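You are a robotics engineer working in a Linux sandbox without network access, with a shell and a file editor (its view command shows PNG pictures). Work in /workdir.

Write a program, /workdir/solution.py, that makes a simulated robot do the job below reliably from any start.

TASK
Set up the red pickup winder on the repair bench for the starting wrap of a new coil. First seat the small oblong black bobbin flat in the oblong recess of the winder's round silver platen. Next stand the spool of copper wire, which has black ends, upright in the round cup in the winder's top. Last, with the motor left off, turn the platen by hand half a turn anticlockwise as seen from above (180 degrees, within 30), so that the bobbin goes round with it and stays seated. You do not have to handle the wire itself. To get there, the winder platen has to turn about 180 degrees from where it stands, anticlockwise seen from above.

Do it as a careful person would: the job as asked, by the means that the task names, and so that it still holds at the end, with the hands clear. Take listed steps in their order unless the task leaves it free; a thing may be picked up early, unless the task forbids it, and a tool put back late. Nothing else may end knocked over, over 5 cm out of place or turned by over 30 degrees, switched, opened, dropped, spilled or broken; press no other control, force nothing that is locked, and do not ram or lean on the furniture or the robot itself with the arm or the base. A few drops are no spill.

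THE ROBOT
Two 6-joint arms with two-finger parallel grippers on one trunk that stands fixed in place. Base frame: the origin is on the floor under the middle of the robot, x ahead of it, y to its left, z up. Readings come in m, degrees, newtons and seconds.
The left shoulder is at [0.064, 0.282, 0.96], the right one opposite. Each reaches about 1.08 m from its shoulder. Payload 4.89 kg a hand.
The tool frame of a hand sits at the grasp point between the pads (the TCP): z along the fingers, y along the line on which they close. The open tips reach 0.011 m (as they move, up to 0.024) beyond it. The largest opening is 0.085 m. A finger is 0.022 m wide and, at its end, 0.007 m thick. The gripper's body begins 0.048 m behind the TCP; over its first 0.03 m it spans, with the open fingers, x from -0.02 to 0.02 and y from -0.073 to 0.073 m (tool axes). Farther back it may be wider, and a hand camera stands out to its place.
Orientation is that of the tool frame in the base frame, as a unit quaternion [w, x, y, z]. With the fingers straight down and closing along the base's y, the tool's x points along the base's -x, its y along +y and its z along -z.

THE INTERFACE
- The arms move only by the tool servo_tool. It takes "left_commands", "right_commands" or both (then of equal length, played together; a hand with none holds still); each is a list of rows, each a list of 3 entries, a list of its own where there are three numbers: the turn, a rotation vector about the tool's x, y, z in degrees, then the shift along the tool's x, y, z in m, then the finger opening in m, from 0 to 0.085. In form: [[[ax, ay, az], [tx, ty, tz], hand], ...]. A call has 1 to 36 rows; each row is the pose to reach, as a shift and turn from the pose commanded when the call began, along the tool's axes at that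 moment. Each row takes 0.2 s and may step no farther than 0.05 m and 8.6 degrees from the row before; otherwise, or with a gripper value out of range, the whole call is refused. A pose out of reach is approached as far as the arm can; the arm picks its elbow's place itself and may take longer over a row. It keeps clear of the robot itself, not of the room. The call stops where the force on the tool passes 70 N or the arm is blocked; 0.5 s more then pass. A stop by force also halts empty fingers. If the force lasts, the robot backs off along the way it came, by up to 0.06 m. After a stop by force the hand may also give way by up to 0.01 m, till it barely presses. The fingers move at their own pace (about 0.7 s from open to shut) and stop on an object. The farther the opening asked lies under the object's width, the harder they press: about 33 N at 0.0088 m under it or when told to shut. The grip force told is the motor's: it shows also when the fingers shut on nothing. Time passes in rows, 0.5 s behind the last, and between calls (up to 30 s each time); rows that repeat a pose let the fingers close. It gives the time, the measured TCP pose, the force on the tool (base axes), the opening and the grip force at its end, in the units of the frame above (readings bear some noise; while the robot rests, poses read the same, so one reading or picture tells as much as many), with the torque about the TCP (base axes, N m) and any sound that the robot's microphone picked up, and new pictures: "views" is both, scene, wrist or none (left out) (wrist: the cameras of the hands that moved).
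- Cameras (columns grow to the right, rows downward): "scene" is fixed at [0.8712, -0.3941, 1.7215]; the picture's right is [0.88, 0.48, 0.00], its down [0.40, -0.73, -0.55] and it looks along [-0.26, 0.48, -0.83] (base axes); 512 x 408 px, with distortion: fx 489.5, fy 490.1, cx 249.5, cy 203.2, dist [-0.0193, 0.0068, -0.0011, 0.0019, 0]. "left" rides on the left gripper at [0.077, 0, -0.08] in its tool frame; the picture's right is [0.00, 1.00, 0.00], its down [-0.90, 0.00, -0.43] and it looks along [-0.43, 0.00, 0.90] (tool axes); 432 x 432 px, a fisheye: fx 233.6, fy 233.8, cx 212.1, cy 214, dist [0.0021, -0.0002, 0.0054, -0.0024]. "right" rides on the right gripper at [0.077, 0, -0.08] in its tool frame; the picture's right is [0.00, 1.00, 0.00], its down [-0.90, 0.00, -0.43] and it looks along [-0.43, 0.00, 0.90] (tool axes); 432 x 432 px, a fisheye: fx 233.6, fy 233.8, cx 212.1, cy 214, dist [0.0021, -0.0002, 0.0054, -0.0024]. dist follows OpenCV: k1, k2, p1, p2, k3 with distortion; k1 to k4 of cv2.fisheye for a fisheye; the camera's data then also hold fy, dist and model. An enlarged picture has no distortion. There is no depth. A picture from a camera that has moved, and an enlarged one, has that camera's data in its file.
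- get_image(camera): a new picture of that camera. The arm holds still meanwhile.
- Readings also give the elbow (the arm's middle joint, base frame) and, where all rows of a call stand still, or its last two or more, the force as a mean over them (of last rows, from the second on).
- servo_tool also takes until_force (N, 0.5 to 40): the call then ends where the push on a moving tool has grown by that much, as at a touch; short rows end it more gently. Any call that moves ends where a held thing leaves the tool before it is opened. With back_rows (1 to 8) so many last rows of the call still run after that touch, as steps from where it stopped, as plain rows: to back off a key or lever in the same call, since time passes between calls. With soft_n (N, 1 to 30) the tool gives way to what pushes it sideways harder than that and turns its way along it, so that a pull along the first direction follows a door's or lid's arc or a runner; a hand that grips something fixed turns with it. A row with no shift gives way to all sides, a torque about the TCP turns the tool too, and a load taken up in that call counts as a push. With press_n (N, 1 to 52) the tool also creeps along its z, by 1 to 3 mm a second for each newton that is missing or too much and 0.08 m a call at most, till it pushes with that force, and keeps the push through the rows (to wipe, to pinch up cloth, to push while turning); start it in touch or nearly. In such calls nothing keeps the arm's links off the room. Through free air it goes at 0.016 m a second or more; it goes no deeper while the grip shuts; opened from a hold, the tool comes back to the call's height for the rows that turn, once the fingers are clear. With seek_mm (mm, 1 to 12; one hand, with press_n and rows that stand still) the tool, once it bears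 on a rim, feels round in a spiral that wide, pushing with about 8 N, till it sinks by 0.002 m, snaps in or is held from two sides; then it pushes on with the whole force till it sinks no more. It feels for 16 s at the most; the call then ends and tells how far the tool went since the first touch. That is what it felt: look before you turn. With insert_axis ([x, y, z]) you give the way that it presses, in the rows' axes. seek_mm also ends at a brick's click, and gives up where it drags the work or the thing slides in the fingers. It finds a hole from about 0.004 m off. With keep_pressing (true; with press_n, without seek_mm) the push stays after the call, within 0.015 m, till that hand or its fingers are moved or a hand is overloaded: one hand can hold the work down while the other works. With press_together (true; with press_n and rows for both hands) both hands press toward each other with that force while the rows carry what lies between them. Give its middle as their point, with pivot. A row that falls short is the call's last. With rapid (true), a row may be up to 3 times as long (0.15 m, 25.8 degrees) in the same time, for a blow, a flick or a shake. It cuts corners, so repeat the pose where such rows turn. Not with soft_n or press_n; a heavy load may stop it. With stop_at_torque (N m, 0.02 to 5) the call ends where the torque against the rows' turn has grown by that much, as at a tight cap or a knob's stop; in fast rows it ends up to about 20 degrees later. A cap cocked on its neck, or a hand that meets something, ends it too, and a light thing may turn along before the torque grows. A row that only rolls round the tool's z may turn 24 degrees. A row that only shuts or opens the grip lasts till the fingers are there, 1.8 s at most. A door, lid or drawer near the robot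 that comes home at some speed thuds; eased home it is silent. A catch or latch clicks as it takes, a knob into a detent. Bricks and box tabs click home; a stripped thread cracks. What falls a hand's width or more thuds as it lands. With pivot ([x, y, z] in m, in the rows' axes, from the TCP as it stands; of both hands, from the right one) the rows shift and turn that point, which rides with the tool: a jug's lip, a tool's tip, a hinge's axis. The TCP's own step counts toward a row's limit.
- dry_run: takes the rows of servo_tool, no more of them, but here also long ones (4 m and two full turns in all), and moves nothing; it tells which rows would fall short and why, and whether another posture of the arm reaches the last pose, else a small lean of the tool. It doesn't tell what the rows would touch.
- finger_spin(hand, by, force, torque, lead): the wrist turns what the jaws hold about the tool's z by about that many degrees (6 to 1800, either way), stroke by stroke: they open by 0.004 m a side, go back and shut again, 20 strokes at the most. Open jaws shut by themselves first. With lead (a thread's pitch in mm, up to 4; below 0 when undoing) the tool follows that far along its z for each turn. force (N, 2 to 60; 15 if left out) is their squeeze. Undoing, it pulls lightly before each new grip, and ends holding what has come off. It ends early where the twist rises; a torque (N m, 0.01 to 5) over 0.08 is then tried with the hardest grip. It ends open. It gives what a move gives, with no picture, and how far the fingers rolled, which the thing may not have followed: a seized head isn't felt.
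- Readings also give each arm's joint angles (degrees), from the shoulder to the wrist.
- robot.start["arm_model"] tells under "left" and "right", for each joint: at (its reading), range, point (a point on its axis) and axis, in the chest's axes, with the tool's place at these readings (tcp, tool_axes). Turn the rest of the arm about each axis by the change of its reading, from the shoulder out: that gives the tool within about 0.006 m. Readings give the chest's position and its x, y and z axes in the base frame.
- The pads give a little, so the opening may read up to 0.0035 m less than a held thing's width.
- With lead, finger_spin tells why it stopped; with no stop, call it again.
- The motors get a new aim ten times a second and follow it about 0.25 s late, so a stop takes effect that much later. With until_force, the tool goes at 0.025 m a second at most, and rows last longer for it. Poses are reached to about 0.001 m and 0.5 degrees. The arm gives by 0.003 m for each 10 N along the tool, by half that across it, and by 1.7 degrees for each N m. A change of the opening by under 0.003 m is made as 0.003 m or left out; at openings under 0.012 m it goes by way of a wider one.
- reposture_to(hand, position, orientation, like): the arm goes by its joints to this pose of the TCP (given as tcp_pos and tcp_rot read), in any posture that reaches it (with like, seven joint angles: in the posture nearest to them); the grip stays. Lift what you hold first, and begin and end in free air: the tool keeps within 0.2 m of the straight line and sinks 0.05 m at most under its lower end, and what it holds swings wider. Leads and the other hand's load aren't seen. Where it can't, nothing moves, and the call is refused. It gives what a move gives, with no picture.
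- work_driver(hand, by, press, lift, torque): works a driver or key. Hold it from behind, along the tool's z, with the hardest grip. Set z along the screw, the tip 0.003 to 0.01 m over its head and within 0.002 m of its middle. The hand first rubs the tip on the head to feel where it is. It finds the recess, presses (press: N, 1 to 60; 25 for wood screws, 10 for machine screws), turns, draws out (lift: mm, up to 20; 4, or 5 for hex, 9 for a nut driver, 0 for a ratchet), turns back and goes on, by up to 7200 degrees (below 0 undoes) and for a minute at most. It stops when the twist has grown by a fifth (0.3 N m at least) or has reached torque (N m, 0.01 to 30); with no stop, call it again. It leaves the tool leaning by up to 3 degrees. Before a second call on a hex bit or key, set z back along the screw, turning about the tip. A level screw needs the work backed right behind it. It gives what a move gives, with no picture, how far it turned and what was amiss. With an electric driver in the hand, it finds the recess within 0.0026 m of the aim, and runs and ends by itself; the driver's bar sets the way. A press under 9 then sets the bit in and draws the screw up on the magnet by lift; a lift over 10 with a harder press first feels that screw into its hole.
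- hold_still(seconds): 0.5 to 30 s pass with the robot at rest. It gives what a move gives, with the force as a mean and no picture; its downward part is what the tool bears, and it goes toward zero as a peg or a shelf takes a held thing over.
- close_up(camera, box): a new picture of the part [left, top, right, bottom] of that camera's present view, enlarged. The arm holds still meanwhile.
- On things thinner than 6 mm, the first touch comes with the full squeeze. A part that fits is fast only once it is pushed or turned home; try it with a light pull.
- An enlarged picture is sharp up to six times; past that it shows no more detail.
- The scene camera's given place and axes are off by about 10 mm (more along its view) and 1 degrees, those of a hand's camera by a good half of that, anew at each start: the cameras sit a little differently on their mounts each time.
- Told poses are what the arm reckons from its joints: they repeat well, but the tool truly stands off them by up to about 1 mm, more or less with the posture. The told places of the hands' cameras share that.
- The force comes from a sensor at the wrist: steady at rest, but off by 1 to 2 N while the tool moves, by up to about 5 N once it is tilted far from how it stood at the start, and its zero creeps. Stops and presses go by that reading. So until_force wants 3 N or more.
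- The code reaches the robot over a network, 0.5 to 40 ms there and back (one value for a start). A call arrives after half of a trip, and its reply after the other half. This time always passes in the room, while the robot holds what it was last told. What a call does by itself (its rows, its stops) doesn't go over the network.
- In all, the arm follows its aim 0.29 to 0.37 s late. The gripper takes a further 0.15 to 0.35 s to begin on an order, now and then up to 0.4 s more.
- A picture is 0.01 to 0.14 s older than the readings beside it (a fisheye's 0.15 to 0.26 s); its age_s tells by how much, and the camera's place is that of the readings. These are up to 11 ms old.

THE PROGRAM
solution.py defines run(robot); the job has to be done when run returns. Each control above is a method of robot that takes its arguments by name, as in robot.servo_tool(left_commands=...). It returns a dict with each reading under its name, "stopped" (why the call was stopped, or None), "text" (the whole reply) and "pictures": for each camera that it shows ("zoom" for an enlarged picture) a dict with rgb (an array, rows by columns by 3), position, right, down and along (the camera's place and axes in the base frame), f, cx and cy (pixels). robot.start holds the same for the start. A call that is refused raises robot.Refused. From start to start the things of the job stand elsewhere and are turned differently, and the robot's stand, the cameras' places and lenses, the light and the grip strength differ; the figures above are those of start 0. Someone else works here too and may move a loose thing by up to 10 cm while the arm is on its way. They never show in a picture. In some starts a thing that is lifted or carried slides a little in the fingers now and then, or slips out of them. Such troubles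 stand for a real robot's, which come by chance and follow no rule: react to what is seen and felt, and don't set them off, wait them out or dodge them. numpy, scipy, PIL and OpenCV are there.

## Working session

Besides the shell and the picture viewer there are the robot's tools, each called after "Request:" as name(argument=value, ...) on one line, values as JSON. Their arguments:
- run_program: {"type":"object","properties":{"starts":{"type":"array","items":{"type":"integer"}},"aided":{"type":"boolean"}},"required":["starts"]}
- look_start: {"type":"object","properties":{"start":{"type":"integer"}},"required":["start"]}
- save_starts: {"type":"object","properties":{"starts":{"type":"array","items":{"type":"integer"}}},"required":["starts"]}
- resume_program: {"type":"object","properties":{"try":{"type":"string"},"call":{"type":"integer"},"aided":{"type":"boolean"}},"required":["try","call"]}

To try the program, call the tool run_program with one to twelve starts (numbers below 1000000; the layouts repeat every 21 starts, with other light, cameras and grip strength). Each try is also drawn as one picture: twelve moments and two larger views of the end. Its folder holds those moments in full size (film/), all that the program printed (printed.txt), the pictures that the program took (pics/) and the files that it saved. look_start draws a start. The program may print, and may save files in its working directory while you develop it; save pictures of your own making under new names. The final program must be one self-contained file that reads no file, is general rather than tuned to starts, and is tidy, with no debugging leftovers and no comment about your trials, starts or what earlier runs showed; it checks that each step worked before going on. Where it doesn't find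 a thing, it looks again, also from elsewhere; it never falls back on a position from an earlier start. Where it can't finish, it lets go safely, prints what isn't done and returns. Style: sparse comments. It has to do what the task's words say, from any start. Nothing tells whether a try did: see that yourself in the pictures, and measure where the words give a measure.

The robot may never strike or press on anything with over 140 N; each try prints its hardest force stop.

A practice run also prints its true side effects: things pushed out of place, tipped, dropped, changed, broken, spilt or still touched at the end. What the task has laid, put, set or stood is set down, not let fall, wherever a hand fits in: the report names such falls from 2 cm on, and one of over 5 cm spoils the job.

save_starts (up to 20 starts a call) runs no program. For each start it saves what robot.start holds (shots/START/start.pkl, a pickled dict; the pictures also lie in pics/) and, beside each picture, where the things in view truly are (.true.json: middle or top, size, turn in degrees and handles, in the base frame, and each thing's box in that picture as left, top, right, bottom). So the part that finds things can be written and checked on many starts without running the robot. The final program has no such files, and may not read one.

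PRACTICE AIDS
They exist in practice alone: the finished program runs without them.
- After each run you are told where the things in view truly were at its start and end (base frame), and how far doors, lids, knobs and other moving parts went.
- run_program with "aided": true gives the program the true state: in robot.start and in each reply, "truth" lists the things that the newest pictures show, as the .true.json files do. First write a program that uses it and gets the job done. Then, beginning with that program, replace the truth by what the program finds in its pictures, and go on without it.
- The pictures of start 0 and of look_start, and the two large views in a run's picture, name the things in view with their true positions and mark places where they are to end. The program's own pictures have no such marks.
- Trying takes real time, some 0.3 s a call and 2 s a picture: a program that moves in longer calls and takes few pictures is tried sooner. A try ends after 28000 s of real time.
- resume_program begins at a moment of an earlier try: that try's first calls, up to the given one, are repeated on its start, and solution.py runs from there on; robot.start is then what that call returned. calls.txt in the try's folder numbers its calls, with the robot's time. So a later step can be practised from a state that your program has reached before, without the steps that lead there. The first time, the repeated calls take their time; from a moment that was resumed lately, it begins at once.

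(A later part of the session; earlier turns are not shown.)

View /workdir/pics/slips.png

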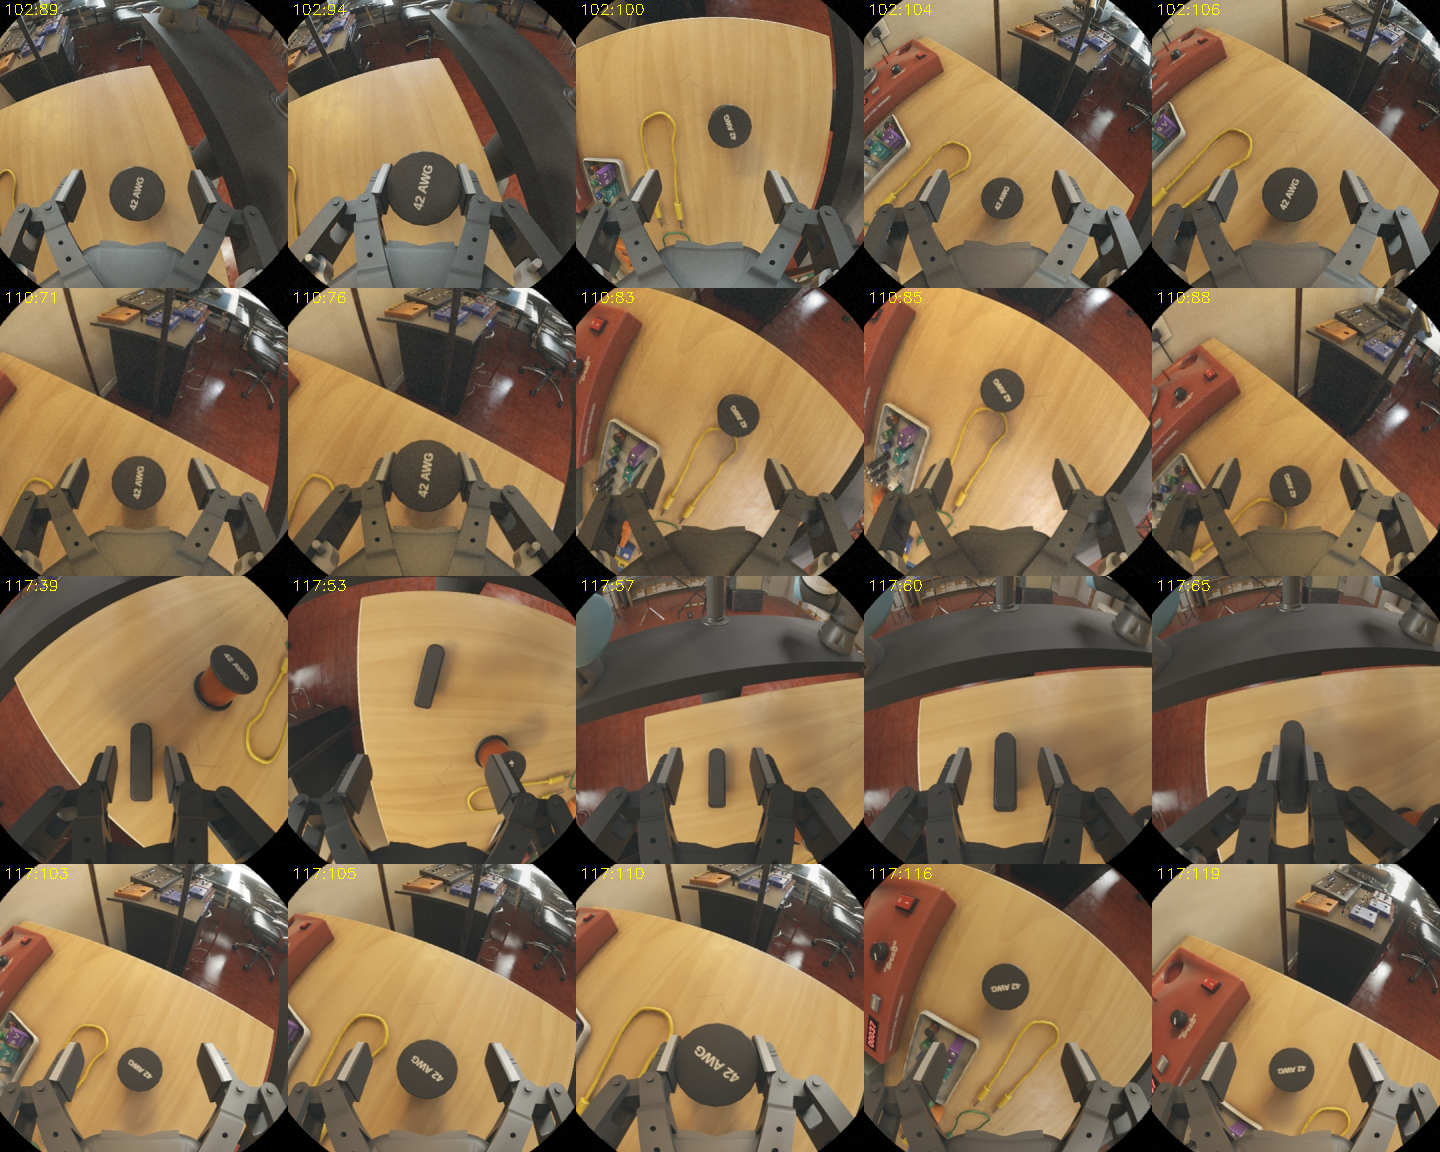

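Request:
run_program(starts=[2001,2002,2003,2004,2005,2006,2007,2008,2009,2010,2011,2012])

```text
start 2001: the program ran to its end; ended at 271 s after 126 calls; force stops 0; side effects: none; picture: runs/024_start2001/film.png
truly, at the start (base frame, m): pickup bobbin middle [0.579, -0.061, 0.829], turned 108.0 degrees; winder platen recess top [0.85, 0.075, 0.893], turned -90.0 degrees; copper wire spool middle [0.504, -0.158, 0.847], turned -156.0 degrees; winder spool cup top [0.875, -0.075, 0.865], turned -90.0 degrees; winder platen middle [0.85, 0.075, 0.89], turned to -0.0 degrees (shut 0.0, open 360.0); cable tester test button middle [0.608, 0.282, 0.868], slid to -0.0 (shut 0.0, open 0.002); rechargeable aa cell middle [0.621, 0.207, 0.848], turned -90.0 degrees; rechargeable aa cell middle [0.621, 0.171, 0.848], turned -90.0 degrees; alkaline aa cell middle [0.621, 0.135, 0.848], turned -90.0 degrees; six v six valve middle [0.669, 0.149, 0.865], turned -90.0 degrees; el eighty-four valve middle [0.669, 0.178, 0.86], turned -90.0 degrees; yellow patch cable first jack middle [0.535, 0.16, 0.827], turned -1.0 degrees; yellow patch cable second jack middle [0.49, 0.16, 0.827], turned -1.0 degrees; nine volt battery middle [0.621, 0.099, 0.846], turned -90.0 degrees; twelve ax seven valve middle [0.669, 0.207, 0.85], turned -90.0 degrees; green patch cable middle [0.512, 0.289, 0.823]
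truly, at the end (base frame, m): pickup bobbin middle [0.849, 0.075, 0.902], turned -94.0 degrees; winder platen recess top [0.85, 0.075, 0.893], turned 86.0 degrees; copper wire spool middle [0.876, -0.076, 0.892], turned -143.0 degrees; winder spool cup top [0.875, -0.075, 0.865], turned -90.0 degrees; winder platen middle [0.85, 0.075, 0.89], turned to 175.8 degrees (shut 0.0, open 360.0); cable tester test button middle [0.608, 0.282, 0.868], slid to -0.0 (shut 0.0, open 0.002); rechargeable aa cell middle [0.621, 0.207, 0.848], turned -90.0 degrees; rechargeable aa cell middle [0.621, 0.171, 0.848], turned -90.0 degrees; alkaline aa cell middle [0.621, 0.135, 0.848], turned -90.0 degrees; six v six valve middle [0.669, 0.149, 0.865], turned -90.0 degrees; el eighty-four valve middle [0.669, 0.178, 0.86], turned -90.0 degrees; yellow patch cable first jack middle [0.535, 0.16, 0.827], turned -1.0 degrees; twelve ax seven valve middle [0.669, 0.207, 0.85], turned -90.0 degrees; nine volt battery middle [0.621, 0.099, 0.846], turned -90.0 degrees; yellow patch cable second jack middle [0.49, 0.16, 0.827], turned -1.0 degrees; green patch cable middle [0.512, 0.289, 0.823]
truly, parts that move: winder platen turns from 0 (shut) to 360 (open) degrees: -0 at the start, -0 to 175.8 on the way, 175.8 at the end; cable tester test button slides from 0 (shut) to 2 (open) mm: -0 at the start, -0 to -0 on the way, -0 at the end; pickup winder reset button slides from 0 (shut) to 2 (open) mm: -0 at the start, -0 to -0 on the way, -0 at the end; pickup winder speed knob turns from 0 (shut) to 270 (open) degrees: 0 at the start, 0 to 0 on the way, 0 at the end; pickup winder run switch turns from -7 (shut) to 7 (open) degrees: -7 at the start, -7 to -7 on the way, -7 at the end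; valve tester test button slides from 0 (shut) to 2 (open) mm: -0 at the start, -0 to -0 on the way, -0 at the end; valve tester needle turns from 0 (shut) to 84 (open) degrees: 0 at the start, 0 to 0 on the way, 0 at the end
The platen has turned by 176 degrees.
Done.

start 2002: the program ran to its end; ended at 201 s after 94 calls; force stops 0; side effects: none; picture: runs/024_start2002/film.png
truly, at the start (base frame, m): pickup bobbin middle [0.384, 0.186, 0.829], turned -91.0 degrees; winder platen recess top [0.9, 0.075, 0.893], turned -90.0 degrees; copper wire spool middle [0.41, 0.006, 0.847], turned -153.0 degrees; winder spool cup top [0.925, -0.075, 0.865], turned -90.0 degrees; winder platen middle [0.9, 0.075, 0.89], turned to -0.0 degrees (shut 0.0, open 360.0); cable tester test button middle [0.658, 0.282, 0.868], slid to -0.0 (shut 0.0, open 0.002); green patch cable middle [0.562, 0.289, 0.823]; yellow patch cable second jack middle [0.54, 0.16, 0.827], turned -1.0 degrees; yellow patch cable first jack middle [0.585, 0.16, 0.827], turned -1.0 degrees; rechargeable aa cell middle [0.671, 0.207, 0.848], turned -90.0 degrees; rechargeable aa cell middle [0.671, 0.171, 0.848], turned -90.0 degrees; alkaline aa cell middle [0.671, 0.135, 0.848], turned -90.0 degrees; green patch cable second jack middle [0.54, 0.41, 0.827], turned -179.0 degrees; cable tester middle [0.68, 0.32, 0.842], turned -90.0 degrees; green patch cable first jack middle [0.585, 0.41, 0.827], turned -1.0 degrees; el eighty-four valve middle [0.719, 0.178, 0.86], turned -90.0 degrees
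truly, at the end (base frame, m): pickup bobbin middle [0.899, 0.075, 0.902], turned 89.0 degrees; winder platen recess top [0.9, 0.075, 0.893], turned 89.0 degrees; copper wire spool middle [0.926, -0.076, 0.892], turned -137.0 degrees; winder spool cup top [0.925, -0.075, 0.865], turned -90.0 degrees; winder platen middle [0.9, 0.075, 0.89], turned to 179.2 degrees (shut 0.0, open 360.0); cable tester test button middle [0.658, 0.282, 0.868], slid to -0.0 (shut 0.0, open 0.002); rechargeable aa cell middle [0.671, 0.207, 0.848], turned -90.0 degrees; yellow patch cable second jack middle [0.54, 0.16, 0.827], turned -1.0 degrees; rechargeable aa cell middle [0.671, 0.171, 0.848], turned -90.0 degrees; yellow patch cable first jack middle [0.585, 0.16, 0.827], turned -1.0 degrees; alkaline aa cell middle [0.671, 0.135, 0.848], turned -90.0 degrees; green patch cable middle [0.562, 0.289, 0.823]; six v six valve middle [0.719, 0.149, 0.865], turned -90.0 degrees; el eighty-four valve middle [0.719, 0.178, 0.86], turned -90.0 degrees; nine volt battery middle [0.671, 0.099, 0.846], turned -90.0 degrees; twelve ax seven valve middle [0.719, 0.207, 0.85], turned -90.0 degrees
truly, parts that move: winder platen turns from 0 (shut) to 360 (open) degrees: -0 at the start, -0.1 to 179.4 on the way, 179.2 at the end; cable tester test button slides from 0 (shut) to 2 (open) mm: -0 at the start, -0 to -0 on the way, -0 at the end; pickup winder reset button slides from 0 (shut) to 2 (open) mm: -0 at the start, -0 to -0 on the way, -0 at the end; pickup winder speed knob turns from 0 (shut) to 270 (open) degrees: 0 at the start, 0 to 0 on the way, 0 at the end; pickup winder run switch turns from -7 (shut) to 7 (open) degrees: -7 at the start, -7 to -7 on the way, -7 at the end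; valve tester test button slides from 0 (shut) to 2 (open) mm: -0 at the start, -0 to -0 on the way, -0 at the end; valve tester needle turns from 0 (shut) to 84 (open) degrees: 0 at the start, 0 to 0 on the way, 0 at the end
The platen has turned by 179 degrees.
Done.

start 2003: the program ran to its end; ended at 251 s after 111 calls; force stops 0; side effects: none; picture: runs/024_start2003/film.png
truly, at the start (base frame, m): pickup bobbin middle [0.412, 0.146, 0.829], turned 108.0 degrees; winder platen recess top [0.9, 0.025, 0.893], turned -90.0 degrees; copper wire spool middle [0.351, -0.198, 0.847], turned -42.0 degrees; winder spool cup top [0.925, -0.125, 0.865], turned -90.0 degrees; winder platen middle [0.9, 0.025, 0.89], turned to -0.0 degrees (shut 0.0, open 360.0); yellow patch cable second jack middle [0.54, 0.11, 0.827], turned -1.0 degrees; yellow patch cable first jack middle [0.585, 0.11, 0.827], turned -1.0 degrees; cable tester test button middle [0.658, 0.232, 0.868], slid to -0.0 (shut 0.0, open 0.002); green patch cable middle [0.562, 0.239, 0.823]; rechargeable aa cell middle [0.671, 0.121, 0.848], turned -90.0 degrees; rechargeable aa cell middle [0.671, 0.157, 0.848], turned -90.0 degrees; alkaline aa cell middle [0.671, 0.085, 0.848], turned -90.0 degrees; yellow patch cable middle [0.562, -0.012, 0.823]; nine volt battery middle [0.671, 0.049, 0.846], turned -90.0 degrees; pickup winder run switch middle [0.815, -0.145, 0.885], turned to -7.0 degrees (shut -7.0, open 7.0); nine volt battery middle [0.671, 0.013, 0.846], turned -90.0 degrees
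truly, at the end (base frame, m): pickup bobbin middle [0.9, 0.024, 0.902], turned 83.0 degrees; winder platen recess top [0.9, 0.025, 0.893], turned 82.0 degrees; copper wire spool middle [0.926, -0.126, 0.892], turned -12.0 degrees; winder spool cup top [0.925, -0.125, 0.865], turned -90.0 degrees; winder platen middle [0.9, 0.025, 0.89], turned to 172.5 degrees (shut 0.0, open 360.0); cable tester test button middle [0.658, 0.232, 0.868], slid to -0.0 (shut 0.0, open 0.002); green patch cable middle [0.562, 0.239, 0.823]; rechargeable aa cell middle [0.671, 0.157, 0.848], turned -90.0 degrees; rechargeable aa cell middle [0.671, 0.121, 0.848], turned -90.0 degrees; yellow patch cable second jack middle [0.54, 0.11, 0.827], turned -1.0 degrees; yellow patch cable first jack middle [0.585, 0.11, 0.827], turned -1.0 degrees; cable tester middle [0.68, 0.27, 0.842], turned -90.0 degrees; alkaline aa cell middle [0.671, 0.085, 0.848], turned -90.0 degrees; el eighty-four valve middle [0.719, 0.128, 0.86], turned -90.0 degrees; twelve ax seven valve middle [0.719, 0.157, 0.85], turned -90.0 degrees; six v six valve middle [0.719, 0.099, 0.865], turned -90.0 degrees
truly, parts that move: winder platen turns from 0 (shut) to 360 (open) degrees: -0 at the start, -0.1 to 172.6 on the way, 172.5 at the end; cable tester test button slides from 0 (shut) to 2 (open) mm: -0 at the start, -0 to -0 on the way, -0 at the end; pickup winder run switch turns from -7 (shut) to 7 (open) degrees: -7 at the start, -7 to -7 on the way, -7 at the end; pickup winder reset button slides from 0 (shut) to 2 (open) mm: -0 at the start, -0 to -0 on the way, -0 at the end; pickup winder speed knob turns from 0 (shut) to 270 (open) degrees: 0 at the start, 0 to 0 on the way, 0 at the end; valve tester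 test button slides from 0 (shut) to 2 (open) mm: -0 at the start, -0 to -0 on the way, -0 at the end; valve tester needle turns from 0 (shut) to 84 (open) degrees: 0 at the start, 0 to 0 on the way, 0 at the end
With the bobbin: stopped in row 7 (left hand): the held thing left the tool; the commanded pose is now the measured one.
The platen has turned by 172 degrees.
Done.

start 2004: the program ran to its end; ended at 220 s after 96 calls; force stops 0; side effects: none; picture: runs/024_start2004/film.png
truly, at the start (base frame, m): pickup bobbin middle [0.321, -0.115, 0.829], turned -67.0 degrees; winder platen recess top [0.85, 0.025, 0.893], turned -90.0 degrees; copper wire spool middle [0.422, 0.051, 0.847], turned 43.0 degrees; winder spool cup top [0.875, -0.125, 0.865], turned -90.0 degrees; winder platen middle [0.85, 0.025, 0.89], turned to -0.0 degrees (shut 0.0, open 360.0); cable tester test button middle [0.608, 0.232, 0.868], slid to -0.0 (shut 0.0, open 0.002); rechargeable aa cell middle [0.621, 0.157, 0.848], turned -90.0 degrees; rechargeable aa cell middle [0.621, 0.121, 0.848], turned -90.0 degrees; alkaline aa cell middle [0.621, 0.085, 0.848], turned -90.0 degrees; six v six valve middle [0.669, 0.099, 0.865], turned -90.0 degrees; el eighty-four valve middle [0.669, 0.128, 0.86], turned -90.0 degrees; yellow patch cable first jack middle [0.535, 0.11, 0.827], turned -1.0 degrees; twelve ax seven valve middle [0.669, 0.157, 0.85], turned -90.0 degrees; yellow patch cable second jack middle [0.49, 0.11, 0.827], turned -1.0 degrees; nine volt battery middle [0.621, 0.049, 0.846], turned -90.0 degrees; green patch cable middle [0.512, 0.239, 0.823]
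truly, at the end (base frame, m): pickup bobbin middle [0.849, 0.024, 0.902], turned -98.0 degrees; winder platen recess top [0.85, 0.025, 0.893], turned 82.0 degrees; copper wire spool middle [0.875, -0.126, 0.892], turned 57.0 degrees; winder platen middle [0.85, 0.025, 0.89], turned to 171.9 degrees (shut 0.0, open 360.0); cable tester test button middle [0.608, 0.232, 0.868], slid to -0.0 (shut 0.0, open 0.002); rechargeable aa cell middle [0.621, 0.157, 0.848], turned -90.0 degrees; rechargeable aa cell middle [0.621, 0.121, 0.848], turned -90.0 degrees; cable tester middle [0.63, 0.27, 0.842], turned -90.0 degrees; el eighty-four valve middle [0.669, 0.128, 0.86], turned -90.0 degrees; green patch cable middle [0.512, 0.239, 0.823]; alkaline aa cell middle [0.621, 0.085, 0.848], turned -90.0 degrees; twelve ax seven valve middle [0.669, 0.157, 0.85], turned -90.0 degrees; six v six valve middle [0.669, 0.099, 0.865], turned -90.0 degrees; yellow patch cable first jack middle [0.535, 0.11, 0.827], turned -1.0 degrees; yellow patch cable second jack middle [0.49, 0.11, 0.827], turned -1.0 degrees; nine volt battery middle [0.621, 0.049, 0.846], turned -90.0 degrees
truly, parts that move: winder platen turns from 0 (shut) to 360 (open) degrees: -0 at the start, -0.2 to 171.9 on the way, 171.9 at the end; cable tester test button slides from 0 (shut) to 2 (open) mm: -0 at the start, -0 to -0 on the way, -0 at the end; pickup winder reset button slides from 0 (shut) to 2 (open) mm: -0 at the start, -0 to -0 on the way, -0 at the end; pickup winder speed knob turns from 0 (shut) to 270 (open) degrees: 0 at the start, 0 to 0 on the way, 0 at the end; pickup winder run switch turns from -7 (shut) to 7 (open) degrees: -7 at the start, -7 to -7 on the way, -7 at the end; valve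 tester test button slides from 0 (shut) to 2 (open) mm: -0 at the start, -0 to -0 on the way, -0 at the end; valve tester needle turns from 0 (shut) to 84 (open) degrees: 0 at the start, 0 to 0 on the way, 0 at the end
The platen has turned by 172 degrees.
Done.

start 2005: the program ran to its end; ended at 92 s after 39 calls; force stops 0; side effects: none; picture: runs/024_start2005/film.png
truly, at the start (base frame, m): pickup bobbin middle [0.393, 0.261, 0.829], turned 160.0 degrees; winder platen recess top [0.85, 0.075, 0.893], turned -90.0 degrees; copper wire spool middle [0.226, 0.039, 0.847], turned -166.0 degrees; winder spool cup top [0.875, -0.075, 0.865], turned -90.0 degrees; winder platen middle [0.85, 0.075, 0.89], turned to -0.0 degrees (shut 0.0, open 360.0); cable tester test button middle [0.608, 0.282, 0.868], slid to -0.0 (shut 0.0, open 0.002); green patch cable second jack middle [0.49, 0.41, 0.827], turned -179.0 degrees; green patch cable first jack middle [0.535, 0.41, 0.827], turned 0.0 degrees; green patch cable middle [0.512, 0.289, 0.823]; component tester clamp lever middle [0.655, 0.435, 0.88], turned to 0.0 degrees (shut 0.0, open 70.0); component tester test button middle [0.572, 0.46, 0.851], slid to -0.0 (shut 0.0, open 0.002); cable tester middle [0.63, 0.32, 0.842], turned -90.0 degrees; rechargeable aa cell middle [0.621, 0.207, 0.848], turned -90.0 degrees; component tester middle [0.61, 0.46, 0.834], turned -90.0 degrees; rechargeable aa cell middle [0.621, 0.171, 0.848], turned -90.0 degrees; pickup winder run switch middle [0.765, -0.095, 0.885], turned to -7.0 degrees (shut -7.0, open 7.0)
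truly, at the end (base frame, m): pickup bobbin middle [0.393, 0.261, 0.829], turned 160.0 degrees; winder platen recess top [0.85, 0.075, 0.893], turned -90.0 degrees; copper wire spool middle [0.226, 0.039, 0.847], turned -166.0 degrees; winder spool cup top [0.875, -0.075, 0.865], turned -90.0 degrees; winder platen middle [0.85, 0.075, 0.89], turned to -0.0 degrees (shut 0.0, open 360.0); nine volt battery middle [0.621, 0.099, 0.846], turned -90.0 degrees; alkaline aa cell middle [0.621, 0.135, 0.848], turned -90.0 degrees; nine volt battery middle [0.621, 0.063, 0.846], turned -90.0 degrees; rechargeable aa cell middle [0.621, 0.171, 0.848], turned -90.0 degrees; six v six valve middle [0.669, 0.149, 0.865], turned -90.0 degrees; yellow patch cable first jack middle [0.535, 0.16, 0.827], turned -1.0 degrees; two hundred twenty microfarad capacitor middle [0.669, 0.091, 0.837], turned -90.0 degrees; el eighty-four valve middle [0.669, 0.178, 0.86], turned -90.0 degrees; four hundred seventy microfarad capacitor middle [0.669, 0.12, 0.837], turned -90.0 degrees; rechargeable aa cell middle [0.621, 0.207, 0.848], turned -90.0 degrees; parts tray middle [0.645, 0.135, 0.828], turned -90.0 degrees
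truly, parts that move: winder platen turns from 0 (shut) to 360 (open) degrees: -0 at the start, -0 to -0 on the way, -0 at the end; cable tester test button slides from 0 (shut) to 2 (open) mm: -0 at the start, -0 to -0 on the way, -0 at the end; component tester clamp lever turns from 0 (shut) to 70 (open) degrees: 0 at the start, 0 to 0 on the way, 0 at the end; component tester test button slides from 0 (shut) to 2 (open) mm: -0 at the start, -0 to -0 on the way, -0 at the end; pickup winder run switch turns from -7 (shut) to 7 (open) degrees: -7 at the start, -7 to -7 on the way, -7 at the end; pickup winder reset button slides from 0 (shut) to 2 (open) mm: -0 at the start, -0 to -0 on the way, -0 at the end; pickup winder speed knob turns from 0 (shut) to 270 (open) degrees: 0 at the start, 0 to 0 on the way, 0 at the end; valve tester test button slides from 0 (shut) to 2 (open) mm: -0 at the start, -0 to -0 on the way, -0 at the end
Stopped: the spool is not in sight.
Not done: finding the things, seating the bobbin, standing the spool in its cup, turning the platen.

start 2006: the program ran to its end; ended at 211 s after 94 calls; force stops 0; side effects: none; picture: runs/024_start2006/film.png
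truly, at the start (base frame, m): pickup bobbin middle [0.312, 0.158, 0.829], turned 141.0 degrees; winder platen recess top [0.85, 0.075, 0.893], turned -90.0 degrees; copper wire spool middle [0.356, -0.116, 0.847], turned 57.0 degrees; winder spool cup top [0.875, -0.075, 0.865], turned -90.0 degrees; winder platen middle [0.85, 0.075, 0.89], turned to -0.0 degrees (shut 0.0, open 360.0); cable tester test button middle [0.608, 0.282, 0.868], slid to -0.0 (shut 0.0, open 0.002); rechargeable aa cell middle [0.621, 0.207, 0.848], turned -90.0 degrees; rechargeable aa cell middle [0.621, 0.171, 0.848], turned -90.0 degrees; green patch cable middle [0.512, 0.289, 0.823]; yellow patch cable second jack middle [0.49, 0.16, 0.827], turned -1.0 degrees; yellow patch cable first jack middle [0.535, 0.16, 0.827], turned -1.0 degrees; alkaline aa cell middle [0.621, 0.135, 0.848], turned -90.0 degrees; el eighty-four valve middle [0.669, 0.178, 0.86], turned -90.0 degrees; six v six valve middle [0.669, 0.149, 0.865], turned -90.0 degrees; cable tester middle [0.63, 0.32, 0.842], turned -90.0 degrees; twelve ax seven valve middle [0.669, 0.207, 0.85], turned -90.0 degrees
truly, at the end (base frame, m): pickup bobbin middle [0.849, 0.074, 0.902], turned 83.0 degrees; winder platen recess top [0.85, 0.075, 0.893], turned 83.0 degrees; copper wire spool middle [0.876, -0.076, 0.892], turned 87.0 degrees; winder spool cup top [0.875, -0.075, 0.865], turned -90.0 degrees; winder platen middle [0.85, 0.075, 0.89], turned to 172.6 degrees (shut 0.0, open 360.0); cable tester test button middle [0.608, 0.282, 0.868], slid to -0.0 (shut 0.0, open 0.002); rechargeable aa cell middle [0.621, 0.207, 0.848], turned -90.0 degrees; rechargeable aa cell middle [0.621, 0.171, 0.848], turned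 -90.0 degrees; alkaline aa cell middle [0.621, 0.135, 0.848], turned -90.0 degrees; six v six valve middle [0.669, 0.149, 0.865], turned -90.0 degrees; el eighty-four valve middle [0.669, 0.178, 0.86], turned -90.0 degrees; yellow patch cable first jack middle [0.535, 0.16, 0.827], turned -1.0 degrees; twelve ax seven valve middle [0.669, 0.207, 0.85], turned -90.0 degrees; nine volt battery middle [0.621, 0.099, 0.846], turned -90.0 degrees; yellow patch cable second jack middle [0.49, 0.16, 0.827], turned -1.0 degrees; green patch cable middle [0.512, 0.289, 0.823]
truly, parts that move: winder platen turns from 0 (shut) to 360 (open) degrees: -0 at the start, -0 to 172.8 on the way, 172.6 at the end; cable tester test button slides from 0 (shut) to 2 (open) mm: -0 at the start, -0 to -0 on the way, -0 at the end; pickup winder reset button slides from 0 (shut) to 2 (open) mm: -0 at the start, -0 to -0 on the way, -0 at the end; pickup winder speed knob turns from 0 (shut) to 270 (open) degrees: 0 at the start, 0 to 0 on the way, 0 at the end; pickup winder run switch turns from -7 (shut) to 7 (open) degrees: -7 at the start, -7 to -7 on the way, -7 at the end; valve tester test button slides from 0 (shut) to 2 (open) mm: -0 at the start, -0 to -0 on the way, -0 at the end; valve tester needle turns from 0 (shut) to 84 (open) degrees: 0 at the start, 0 to 0 on the way, 0 at the end
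The platen has turned by 173 degrees.
Done.

start 2007: the program ran to its end; ended at 250 s after 114 calls; force stops 0; side effects: none; picture: runs/024_start2007/film.png
truly, at the start (base frame, m): pickup bobbin middle [0.466, -0.134, 0.829], turned 136.0 degrees; winder platen recess top [0.9, 0.075, 0.893], turned -90.0 degrees; copper wire spool middle [0.469, -0.016, 0.847], turned -8.0 degrees; winder spool cup top [0.925, -0.075, 0.865], turned -90.0 degrees; winder platen middle [0.9, 0.075, 0.89], turned to -0.0 degrees (shut 0.0, open 360.0); cable tester test button middle [0.658, 0.282, 0.868], slid to -0.0 (shut 0.0, open 0.002); yellow patch cable second jack middle [0.54, 0.16, 0.827], turned -1.0 degrees; yellow patch cable first jack middle [0.585, 0.16, 0.827], turned -1.0 degrees; rechargeable aa cell middle [0.671, 0.207, 0.848], turned -90.0 degrees; rechargeable aa cell middle [0.671, 0.171, 0.848], turned -90.0 degrees; pickup winder run switch middle [0.815, -0.095, 0.885], turned to -7.0 degrees (shut -7.0, open 7.0); alkaline aa cell middle [0.671, 0.135, 0.848], turned -90.0 degrees; green patch cable middle [0.562, 0.289, 0.823]; six v six valve middle [0.719, 0.149, 0.865], turned -90.0 degrees; nine volt battery middle [0.671, 0.099, 0.846], turned -90.0 degrees; el eighty-four valve middle [0.719, 0.178, 0.86], turned -90.0 degrees
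truly, at the end (base frame, m): pickup bobbin middle [0.9, 0.074, 0.902], turned 86.0 degrees; winder platen recess top [0.9, 0.075, 0.893], turned 86.0 degrees; copper wire spool middle [0.924, -0.074, 0.892], turned 1.0 degrees; winder platen middle [0.9, 0.075, 0.89], turned to 175.6 degrees (shut 0.0, open 360.0); cable tester test button middle [0.658, 0.282, 0.868], slid to -0.0 (shut 0.0, open 0.002); yellow patch cable second jack middle [0.54, 0.16, 0.827], turned -1.0 degrees; rechargeable aa cell middle [0.671, 0.207, 0.848], turned -90.0 degrees; rechargeable aa cell middle [0.671, 0.171, 0.848], turned -90.0 degrees; yellow patch cable first jack middle [0.585, 0.16, 0.827], turned -1.0 degrees; alkaline aa cell middle [0.671, 0.135, 0.848], turned -90.0 degrees; green patch cable middle [0.562, 0.289, 0.823]; six v six valve middle [0.719, 0.149, 0.865], turned -90.0 degrees; el eighty-four valve middle [0.719, 0.178, 0.86], turned -90.0 degrees; nine volt battery middle [0.671, 0.099, 0.846], turned -90.0 degrees; twelve ax seven valve middle [0.719, 0.207, 0.85], turned -90.0 degrees; nine volt battery middle [0.671, 0.063, 0.846], turned -90.0 degrees
truly, parts that move: winder platen turns from 0 (shut) to 360 (open) degrees: -0 at the start, -0.1 to 175.8 on the way, 175.6 at the end; cable tester test button slides from 0 (shut) to 2 (open) mm: -0 at the start, -0 to -0 on the way, -0 at the end; pickup winder run switch turns from -7 (shut) to 7 (open) degrees: -7 at the start, -7 to -7 on the way, -7 at the end; pickup winder reset button slides from 0 (shut) to 2 (open) mm: -0 at the start, -0 to -0 on the way, -0 at the end; pickup winder speed knob turns from 0 (shut) to 270 (open) degrees: 0 at the start, 0 to 0 on the way, 0 at the end;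 valve tester test button slides from 0 (shut) to 2 (open) mm: -0 at the start, -0 to -0 on the way, -0 at the end; valve tester needle turns from 0 (shut) to 84 (open) degrees: 0 at the start, 0 to 0 on the way, 0 at the end
The platen has turned by 176 degrees.
Done.

start 2008: the program ran to its end; ended at 211 s after 95 calls; force stops 0; side effects: none; picture: runs/024_start2008/film.png
truly, at the start (base frame, m): pickup bobbin middle [0.387, 0.223, 0.829], turned 42.0 degrees; winder platen recess top [0.95, 0.125, 0.893], turned -90.0 degrees; copper wire spool middle [0.381, -0.109, 0.847], turned -172.0 degrees; winder spool cup top [0.975, -0.025, 0.865], turned -90.0 degrees; winder platen middle [0.95, 0.125, 0.89], turned to -0.0 degrees (shut 0.0, open 360.0); yellow patch cable middle [0.612, 0.088, 0.823]; cable tester test button middle [0.708, 0.332, 0.868], slid to -0.0 (shut 0.0, open 0.002); green patch cable middle [0.612, 0.339, 0.823]; nine volt battery middle [0.721, 0.113, 0.846], turned -90.0 degrees; pickup winder run switch middle [0.865, -0.045, 0.885], turned to -7.0 degrees (shut -7.0, open 7.0); green patch cable second jack middle [0.59, 0.46, 0.827], turned -179.0 degrees; yellow patch cable second jack middle [0.59, 0.21, 0.827], turned -1.0 degrees; green patch cable first jack middle [0.635, 0.46, 0.827], turned 0.0 degrees; nine volt battery middle [0.721, 0.149, 0.846], turned -90.0 degrees; pickup winder speed knob middle [0.87, 0.025, 0.888], turned to 0.0 degrees (shut 0.0, open 270.0); rechargeable aa cell middle [0.721, 0.257, 0.848], turned -90.0 degrees
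truly, at the end (base frame, m): pickup bobbin middle [0.951, 0.125, 0.902], turned -92.0 degrees; winder platen recess top [0.95, 0.125, 0.893], turned 88.0 degrees; copper wire spool middle [0.976, -0.026, 0.892], turned -157.0 degrees; winder spool cup top [0.975, -0.025, 0.865], turned -90.0 degrees; winder platen middle [0.95, 0.125, 0.89], turned to 178.5 degrees (shut 0.0, open 360.0); yellow patch cable second jack middle [0.59, 0.21, 0.827], turned -1.0 degrees; yellow patch cable first jack middle [0.635, 0.21, 0.827], turned -1.0 degrees; alkaline aa cell middle [0.721, 0.185, 0.848], turned -90.0 degrees; rechargeable aa cell middle [0.721, 0.221, 0.848], turned -90.0 degrees; yellow patch cable middle [0.612, 0.088, 0.823]; cable tester test button middle [0.708, 0.332, 0.868], slid to -0.0 (shut 0.0, open 0.002); rechargeable aa cell middle [0.721, 0.257, 0.848], turned -90.0 degrees; nine volt battery middle [0.721, 0.149, 0.846], turned -90.0 degrees; green patch cable middle [0.612, 0.339, 0.823]; nine volt battery middle [0.721, 0.113, 0.846], turned -90.0 degrees; six v six valve middle [0.769, 0.199, 0.865], turned -90.0 degrees
truly, parts that move: winder platen turns from 0 (shut) to 360 (open) degrees: -0 at the start, -0.2 to 178.6 on the way, 178.5 at the end; cable tester test button slides from 0 (shut) to 2 (open) mm: -0 at the start, -0 to -0 on the way, -0 at the end; pickup winder run switch turns from -7 (shut) to 7 (open) degrees: -7 at the start, -7 to -7 on the way, -7 at the end; pickup winder speed knob turns from 0 (shut) to 270 (open) degrees: 0 at the start, 0 to 0 on the way, 0 at the end; component tester test button slides from 0 (shut) to 2 (open) mm: -0 at the start, -0 to -0 on the way, -0 at the end; component tester clamp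 lever turns from 0 (shut) to 70 (open) degrees: 0 at the start, 0 to 0 on the way, 0 at the end; pickup winder reset button slides from 0 (shut) to 2 (open) mm: -0 at the start, -0 to -0 on the way, -0 at the end; valve tester test button slides from 0 (shut) to 2 (open) mm: -0 at the start, -0 to -0 on the way, -0 at the end
The platen has turned by 178 degrees.
Done.

start 2009: the program ran to its end; ended at 203 s after 94 calls; force stops 0; side effects: none; picture: runs/024_start2009/film.png
truly, at the start (base frame, m): pickup bobbin middle [0.365, 0.025, 0.829], turned -159.0 degrees; winder platen recess top [0.9, 0.075, 0.893], turned -90.0 degrees; copper wire spool middle [0.525, -0.097, 0.847], turned -145.0 degrees; winder spool cup top [0.925, -0.075, 0.865], turned -90.0 degrees; winder platen middle [0.9, 0.075, 0.89], turned to -0.0 degrees (shut 0.0, open 360.0); cable tester test button middle [0.658, 0.282, 0.868], slid to -0.0 (shut 0.0, open 0.002); yellow patch cable second jack middle [0.54, 0.16, 0.827], turned -1.0 degrees; yellow patch cable first jack middle [0.585, 0.16, 0.827], turned -1.0 degrees; rechargeable aa cell middle [0.671, 0.207, 0.848], turned -90.0 degrees; rechargeable aa cell middle [0.671, 0.171, 0.848], turned -90.0 degrees; green patch cable middle [0.562, 0.289, 0.823]; alkaline aa cell middle [0.671, 0.135, 0.848], turned -90.0 degrees; nine volt battery middle [0.671, 0.099, 0.846], turned -90.0 degrees; six v six valve middle [0.719, 0.149, 0.865], turned -90.0 degrees; el eighty-four valve middle [0.719, 0.178, 0.86], turned -90.0 degrees; twelve ax seven valve middle [0.719, 0.207, 0.85], turned -90.0 degrees
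truly, at the end (base frame, m): pickup bobbin middle [0.899, 0.074, 0.902], turned 88.0 degrees; winder platen recess top [0.9, 0.075, 0.893], turned 88.0 degrees; copper wire spool middle [0.925, -0.077, 0.892], turned -129.0 degrees; winder spool cup top [0.925, -0.075, 0.865], turned -90.0 degrees; winder platen middle [0.9, 0.075, 0.89], turned to 178.3 degrees (shut 0.0, open 360.0); cable tester test button middle [0.658, 0.282, 0.868], slid to -0.0 (shut 0.0, open 0.002); rechargeable aa cell middle [0.671, 0.207, 0.848], turned -90.0 degrees; yellow patch cable second jack middle [0.54, 0.16, 0.827], turned -1.0 degrees; rechargeable aa cell middle [0.671, 0.171, 0.848], turned -90.0 degrees; yellow patch cable first jack middle [0.585, 0.16, 0.827], turned -1.0 degrees; alkaline aa cell middle [0.671, 0.135, 0.848], turned -90.0 degrees; green patch cable middle [0.562, 0.289, 0.823]; six v six valve middle [0.719, 0.149, 0.865], turned -90.0 degrees; el eighty-four valve middle [0.719, 0.178, 0.86], turned -90.0 degrees; nine volt battery middle [0.671, 0.099, 0.846], turned -90.0 degrees; twelve ax seven valve middle [0.719, 0.207, 0.85], turned -90.0 degrees
truly, parts that move: winder platen turns from 0 (shut) to 360 (open) degrees: -0 at the start, -0.1 to 178.4 on the way, 178.3 at the end; cable tester test button slides from 0 (shut) to 2 (open) mm: -0 at the start, -0 to -0 on the way, -0 at the end; pickup winder reset button slides from 0 (shut) to 2 (open) mm: -0 at the start, -0 to -0 on the way, -0 at the end; pickup winder speed knob turns from 0 (shut) to 270 (open) degrees: 0 at the start, 0 to 0 on the way, 0 at the end; pickup winder run switch turns from -7 (shut) to 7 (open) degrees: -7 at the start, -7 to -7 on the way, -7 at the end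; valve tester test button slides from 0 (shut) to 2 (open) mm: -0 at the start, -0 to -0 on the way, -0 at the end; valve tester needle turns from 0 (shut) to 84 (open) degrees: 0 at the start, 0 to 0 on the way, 0 at the end
The platen has turned by 178 degrees.
Done.

start 2010: the program ran to its end; ended at 235 s after 109 calls; force stops 0; side effects: none; picture: runs/024_start2010/film.png
truly, at the start (base frame, m): pickup bobbin middle [0.375, -0.091, 0.829], turned 35.0 degrees; winder platen recess top [0.9, 0.125, 0.893], turned -90.0 degrees; copper wire spool middle [0.489, 0.019, 0.847], turned -157.0 degrees; winder spool cup top [0.925, -0.025, 0.865], turned -90.0 degrees; winder platen middle [0.9, 0.125, 0.89], turned to -0.0 degrees (shut 0.0, open 360.0); yellow patch cable second jack middle [0.54, 0.21, 0.827], turned -1.0 degrees; yellow patch cable first jack middle [0.585, 0.21, 0.827], turned -1.0 degrees; cable tester test button middle [0.658, 0.332, 0.868], slid to -0.0 (shut 0.0, open 0.002); rechargeable aa cell middle [0.671, 0.221, 0.848], turned -90.0 degrees; alkaline aa cell middle [0.671, 0.185, 0.848], turned -90.0 degrees; rechargeable aa cell middle [0.671, 0.257, 0.848], turned -90.0 degrees; nine volt battery middle [0.671, 0.149, 0.846], turned -90.0 degrees; six v six valve middle [0.719, 0.199, 0.865], turned -90.0 degrees; nine volt battery middle [0.671, 0.113, 0.846], turned -90.0 degrees; yellow patch cable middle [0.562, 0.088, 0.823]; el eighty-four valve middle [0.719, 0.228, 0.86], turned -90.0 degrees
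truly, at the end (base frame, m): pickup bobbin middle [0.899, 0.124, 0.902], turned -99.0 degrees; winder platen recess top [0.9, 0.125, 0.893], turned 81.0 degrees; copper wire spool middle [0.926, -0.026, 0.892], turned -158.0 degrees; winder spool cup top [0.925, -0.025, 0.865], turned -90.0 degrees; winder platen middle [0.9, 0.125, 0.89], turned to 171.1 degrees (shut 0.0, open 360.0); yellow patch cable second jack middle [0.54, 0.21, 0.827], turned -1.0 degrees; yellow patch cable first jack middle [0.585, 0.21, 0.827], turned -1.0 degrees; alkaline aa cell middle [0.671, 0.185, 0.848], turned -90.0 degrees; rechargeable aa cell middle [0.671, 0.221, 0.848], turned -90.0 degrees; rechargeable aa cell middle [0.671, 0.257, 0.848], turned -90.0 degrees; nine volt battery middle [0.671, 0.149, 0.846], turned -90.0 degrees; cable tester test button middle [0.658, 0.332, 0.868], slid to -0.0 (shut 0.0, open 0.002); six v six valve middle [0.719, 0.199, 0.865], turned -90.0 degrees; nine volt battery middle [0.671, 0.113, 0.846], turned -90.0 degrees; el eighty-four valve middle [0.719, 0.228, 0.86], turned -90.0 degrees; yellow patch cable middle [0.562, 0.088, 0.823]
truly, parts that move: winder platen turns from 0 (shut) to 360 (open) degrees: -0 at the start, -0 to 171.2 on the way, 171.1 at the end; cable tester test button slides from 0 (shut) to 2 (open) mm: -0 at the start, -0 to -0 on the way, -0 at the end; pickup winder reset button slides from 0 (shut) to 2 (open) mm: -0 at the start, -0 to -0 on the way, -0 at the end; pickup winder speed knob turns from 0 (shut) to 270 (open) degrees: 0 at the start, 0 to 0 on the way, 0 at the end; pickup winder run switch turns from -7 (shut) to 7 (open) degrees: -7 at the start, -7 to -7 on the way, -7 at the end; valve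 tester test button slides from 0 (shut) to 2 (open) mm: -0 at the start, -0 to -0 on the way, -0 at the end; valve tester needle turns from 0 (shut) to 84 (open) degrees: 0 at the start, 0 to 0 on the way, 0 at the end
The platen has turned by 171 degrees.
Done.

start 2011: the program ran to its end; ended at 293 s after 134 calls; force stops 0; side effects: none; picture: runs/024_start2011/film.png
truly, at the start (base frame, m): pickup bobbin middle [0.435, 0.257, 0.829], turned 166.0 degrees; winder platen recess top [0.85, 0.025, 0.893], turned -90.0 degrees; copper wire spool middle [0.339, -0.123, 0.847], turned -75.0 degrees; winder spool cup top [0.875, -0.125, 0.865], turned -90.0 degrees; winder platen middle [0.85, 0.025, 0.89], turned to -0.0 degrees (shut 0.0, open 360.0); cable tester test button middle [0.608, 0.232, 0.868], slid to -0.0 (shut 0.0, open 0.002); green patch cable middle [0.512, 0.239, 0.823]; rechargeable aa cell middle [0.621, 0.157, 0.848], turned -90.0 degrees; cable tester middle [0.63, 0.27, 0.842], turned -90.0 degrees; rechargeable aa cell middle [0.621, 0.121, 0.848], turned -90.0 degrees; component tester clamp lever middle [0.655, 0.385, 0.88], turned to 0.0 degrees (shut 0.0, open 70.0); green patch cable first jack middle [0.535, 0.36, 0.827], turned 0.0 degrees; pickup winder run switch middle [0.765, -0.145, 0.885], turned to -7.0 degrees (shut -7.0, open 7.0); green patch cable second jack middle [0.49, 0.36, 0.827], turned -179.0 degrees; yellow patch cable first jack middle [0.535, 0.11, 0.827], turned -1.0 degrees; yellow patch cable second jack middle [0.49, 0.11, 0.827], turned -1.0 degrees
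truly, at the end (base frame, m): pickup bobbin middle [0.849, 0.024, 0.902], turned 88.0 degrees; winder platen recess top [0.85, 0.025, 0.893], turned 88.0 degrees; copper wire spool middle [0.875, -0.124, 0.892], turned -18.0 degrees; winder spool cup top [0.875, -0.125, 0.865], turned -90.0 degrees; winder platen middle [0.85, 0.025, 0.89], turned to 178.1 degrees (shut 0.0, open 360.0); cable tester test button middle [0.608, 0.232, 0.868], slid to -0.0 (shut 0.0, open 0.002); rechargeable aa cell middle [0.621, 0.157, 0.848], turned -90.0 degrees; rechargeable aa cell middle [0.621, 0.121, 0.848], turned -90.0 degrees; cable tester middle [0.63, 0.27, 0.842], turned -90.0 degrees; el eighty-four valve middle [0.669, 0.128, 0.86], turned -90.0 degrees; green patch cable middle [0.512, 0.239, 0.823]; twelve ax seven valve middle [0.669, 0.157, 0.85], turned -90.0 degrees; six v six valve middle [0.669, 0.099, 0.865], turned -90.0 degrees; alkaline aa cell middle [0.621, 0.085, 0.848], turned -90.0 degrees; yellow patch cable first jack middle [0.535, 0.11, 0.827], turned -1.0 degrees; yellow patch cable second jack middle [0.49, 0.11, 0.827], turned -1.0 degrees
truly, parts that move: winder platen turns from 0 (shut) to 360 (open) degrees: -0 at the start, -0 to 178.2 on the way, 178.1 at the end; cable tester test button slides from 0 (shut) to 2 (open) mm: -0 at the start, -0 to -0 on the way, -0 at the end; component tester clamp lever turns from 0 (shut) to 70 (open) degrees: 0 at the start, 0 to 0 on the way, 0 at the end; pickup winder run switch turns from -7 (shut) to 7 (open) degrees: -7 at the start, -7 to -7 on the way, -7 at the end; pickup winder reset button slides from 0 (shut) to 2 (open) mm: -0 at the start, -0 to -0 on the way, -0 at the end; pickup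 winder speed knob turns from 0 (shut) to 270 (open) degrees: 0 at the start, 0 to 0 on the way, 0 at the end; valve tester test button slides from 0 (shut) to 2 (open) mm: -0 at the start, -0 to -0 on the way, -0 at the end; valve tester needle turns from 0 (shut) to 84 (open) degrees: 0 at the start, 0 to 0 on the way, 0 at the end
With the spool: the spool is not in the fingers.
The platen has turned by 178 degrees.
Done.

start 2012: the program ran to its end; ended at 244 s after 144 calls; force stops 0; side effects: coil wire was dropped, not set down; copper wire spool was let fall 6 cm into its place; picture: runs/024_start2012/film.png
truly, at the start (base frame, m): pickup bobbin middle [0.384, 0.253, 0.829], turned -138.0 degrees; winder platen recess top [0.9, 0.075, 0.893], turned -90.0 degrees; copper wire spool middle [0.578, -0.152, 0.847], turned -142.0 degrees; winder spool cup top [0.925, -0.075, 0.865], turned -90.0 degrees; winder platen middle [0.9, 0.075, 0.89], turned to -0.0 degrees (shut 0.0, open 360.0); cable tester test button middle [0.658, 0.282, 0.868], slid to -0.0 (shut 0.0, open 0.002); green patch cable middle [0.562, 0.289, 0.823]; yellow patch cable second jack middle [0.54, 0.16, 0.827], turned -1.0 degrees; rechargeable aa cell middle [0.671, 0.207, 0.848], turned -90.0 degrees; yellow patch cable first jack middle [0.585, 0.16, 0.827], turned -1.0 degrees; green patch cable second jack middle [0.54, 0.41, 0.827], turned -179.0 degrees; rechargeable aa cell middle [0.671, 0.171, 0.848], turned -90.0 degrees; cable tester middle [0.68, 0.32, 0.842], turned -90.0 degrees; green patch cable first jack middle [0.585, 0.41, 0.827], turned -1.0 degrees; alkaline aa cell middle [0.671, 0.135, 0.848], turned -90.0 degrees; el eighty-four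 valve middle [0.719, 0.178, 0.86], turned -90.0 degrees
truly, at the end (base frame, m): pickup bobbin middle [0.9, 0.076, 0.902], turned -90.0 degrees; winder platen recess top [0.9, 0.075, 0.893], turned -90.0 degrees; copper wire spool middle [0.721, -0.004, 0.847], turned -99.0 degrees; winder spool cup top [0.925, -0.075, 0.865], turned -90.0 degrees; winder platen middle [0.9, 0.075, 0.89], turned to -0.0 degrees (shut 0.0, open 360.0); nine volt battery middle [0.671, 0.063, 0.846], turned -90.0 degrees; nine volt battery middle [0.671, 0.099, 0.846], turned -90.0 degrees; pickup winder reset button middle [0.805, 0.045, 0.883], slid to -0.0 (shut 0.0, open 0.002); wah inductor middle [0.719, 0.062, 0.835], turned -90.0 degrees; two hundred twenty microfarad capacitor middle [0.719, 0.091, 0.837], turned -90.0 degrees; six v six valve middle [0.719, 0.149, 0.865], turned -90.0 degrees; alkaline aa cell middle [0.671, 0.135, 0.848], turned -90.0 degrees; four hundred seventy microfarad capacitor middle [0.719, 0.12, 0.837], turned -90.0 degrees; pickup winder speed knob middle [0.82, -0.025, 0.888], turned to 0.0 degrees (shut 0.0, open 270.0); rechargeable aa cell middle [0.671, 0.171, 0.848], turned -90.0 degrees; el eighty-four valve middle [0.719, 0.178, 0.86], turned -90.0 degrees
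truly, parts that move: winder platen turns from 0 (shut) to 360 (open) degrees: -0 at the start, -0 to -0 on the way, -0 at the end; cable tester test button slides from 0 (shut) to 2 (open) mm: -0 at the start, -0 to -0 on the way, -0 at the end; pickup winder reset button slides from 0 (shut) to 2 (open) mm: -0 at the start, -0 to -0 on the way, -0 at the end; pickup winder speed knob turns from 0 (shut) to 270 (open) degrees: 0 at the start, 0 to 0 on the way, 0 at the end; pickup winder run switch turns from -7 (shut) to 7 (open) degrees: -7 at the start, -7 to -7 on the way, -7 at the end; valve tester test button slides from 0 (shut) to 2 (open) mm: -0 at the start, -0 to -0 on the way, -0 at the end; valve tester needle turns from 0 (shut) to 84 (open) degrees: 0 at the start, 0 to 0 on the way, 0 at the end; component tester test button slides from 0 (shut) to 2 (open) mm: -0 at the start, -0 to -0 on the way, -0 at the end
With the bobbin: the bobbin is not in the fingers.
With the spool: the spool is not in the fingers.
With the spool: the hand has no room at the spool.
With the spool: the hand has no room at the spool.
With the spool: the hand has no room at the spool.
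With the spool: the hand has no room at the spool.
With the spool: the hand has no room at the spool.
With the spool: the hand has no room at the spool.
With the spool: the hand has no room at the spool.
With the spool: the hand has no room at the spool.
With the spool: the hand has no room at the spool.
With the spool: the hand has no room at the spool.
With the spool: the hand has no room at the spool.
With the spool: the hand has no room at the spool.
With the spool: the hand has no room at the spool.
With the spool: the hand has no room at the spool.
With the spool: the hand has no room at the spool.
Stopped: the spool could not be seated.
Not done: standing the spool in its cup, turning the platen.
```

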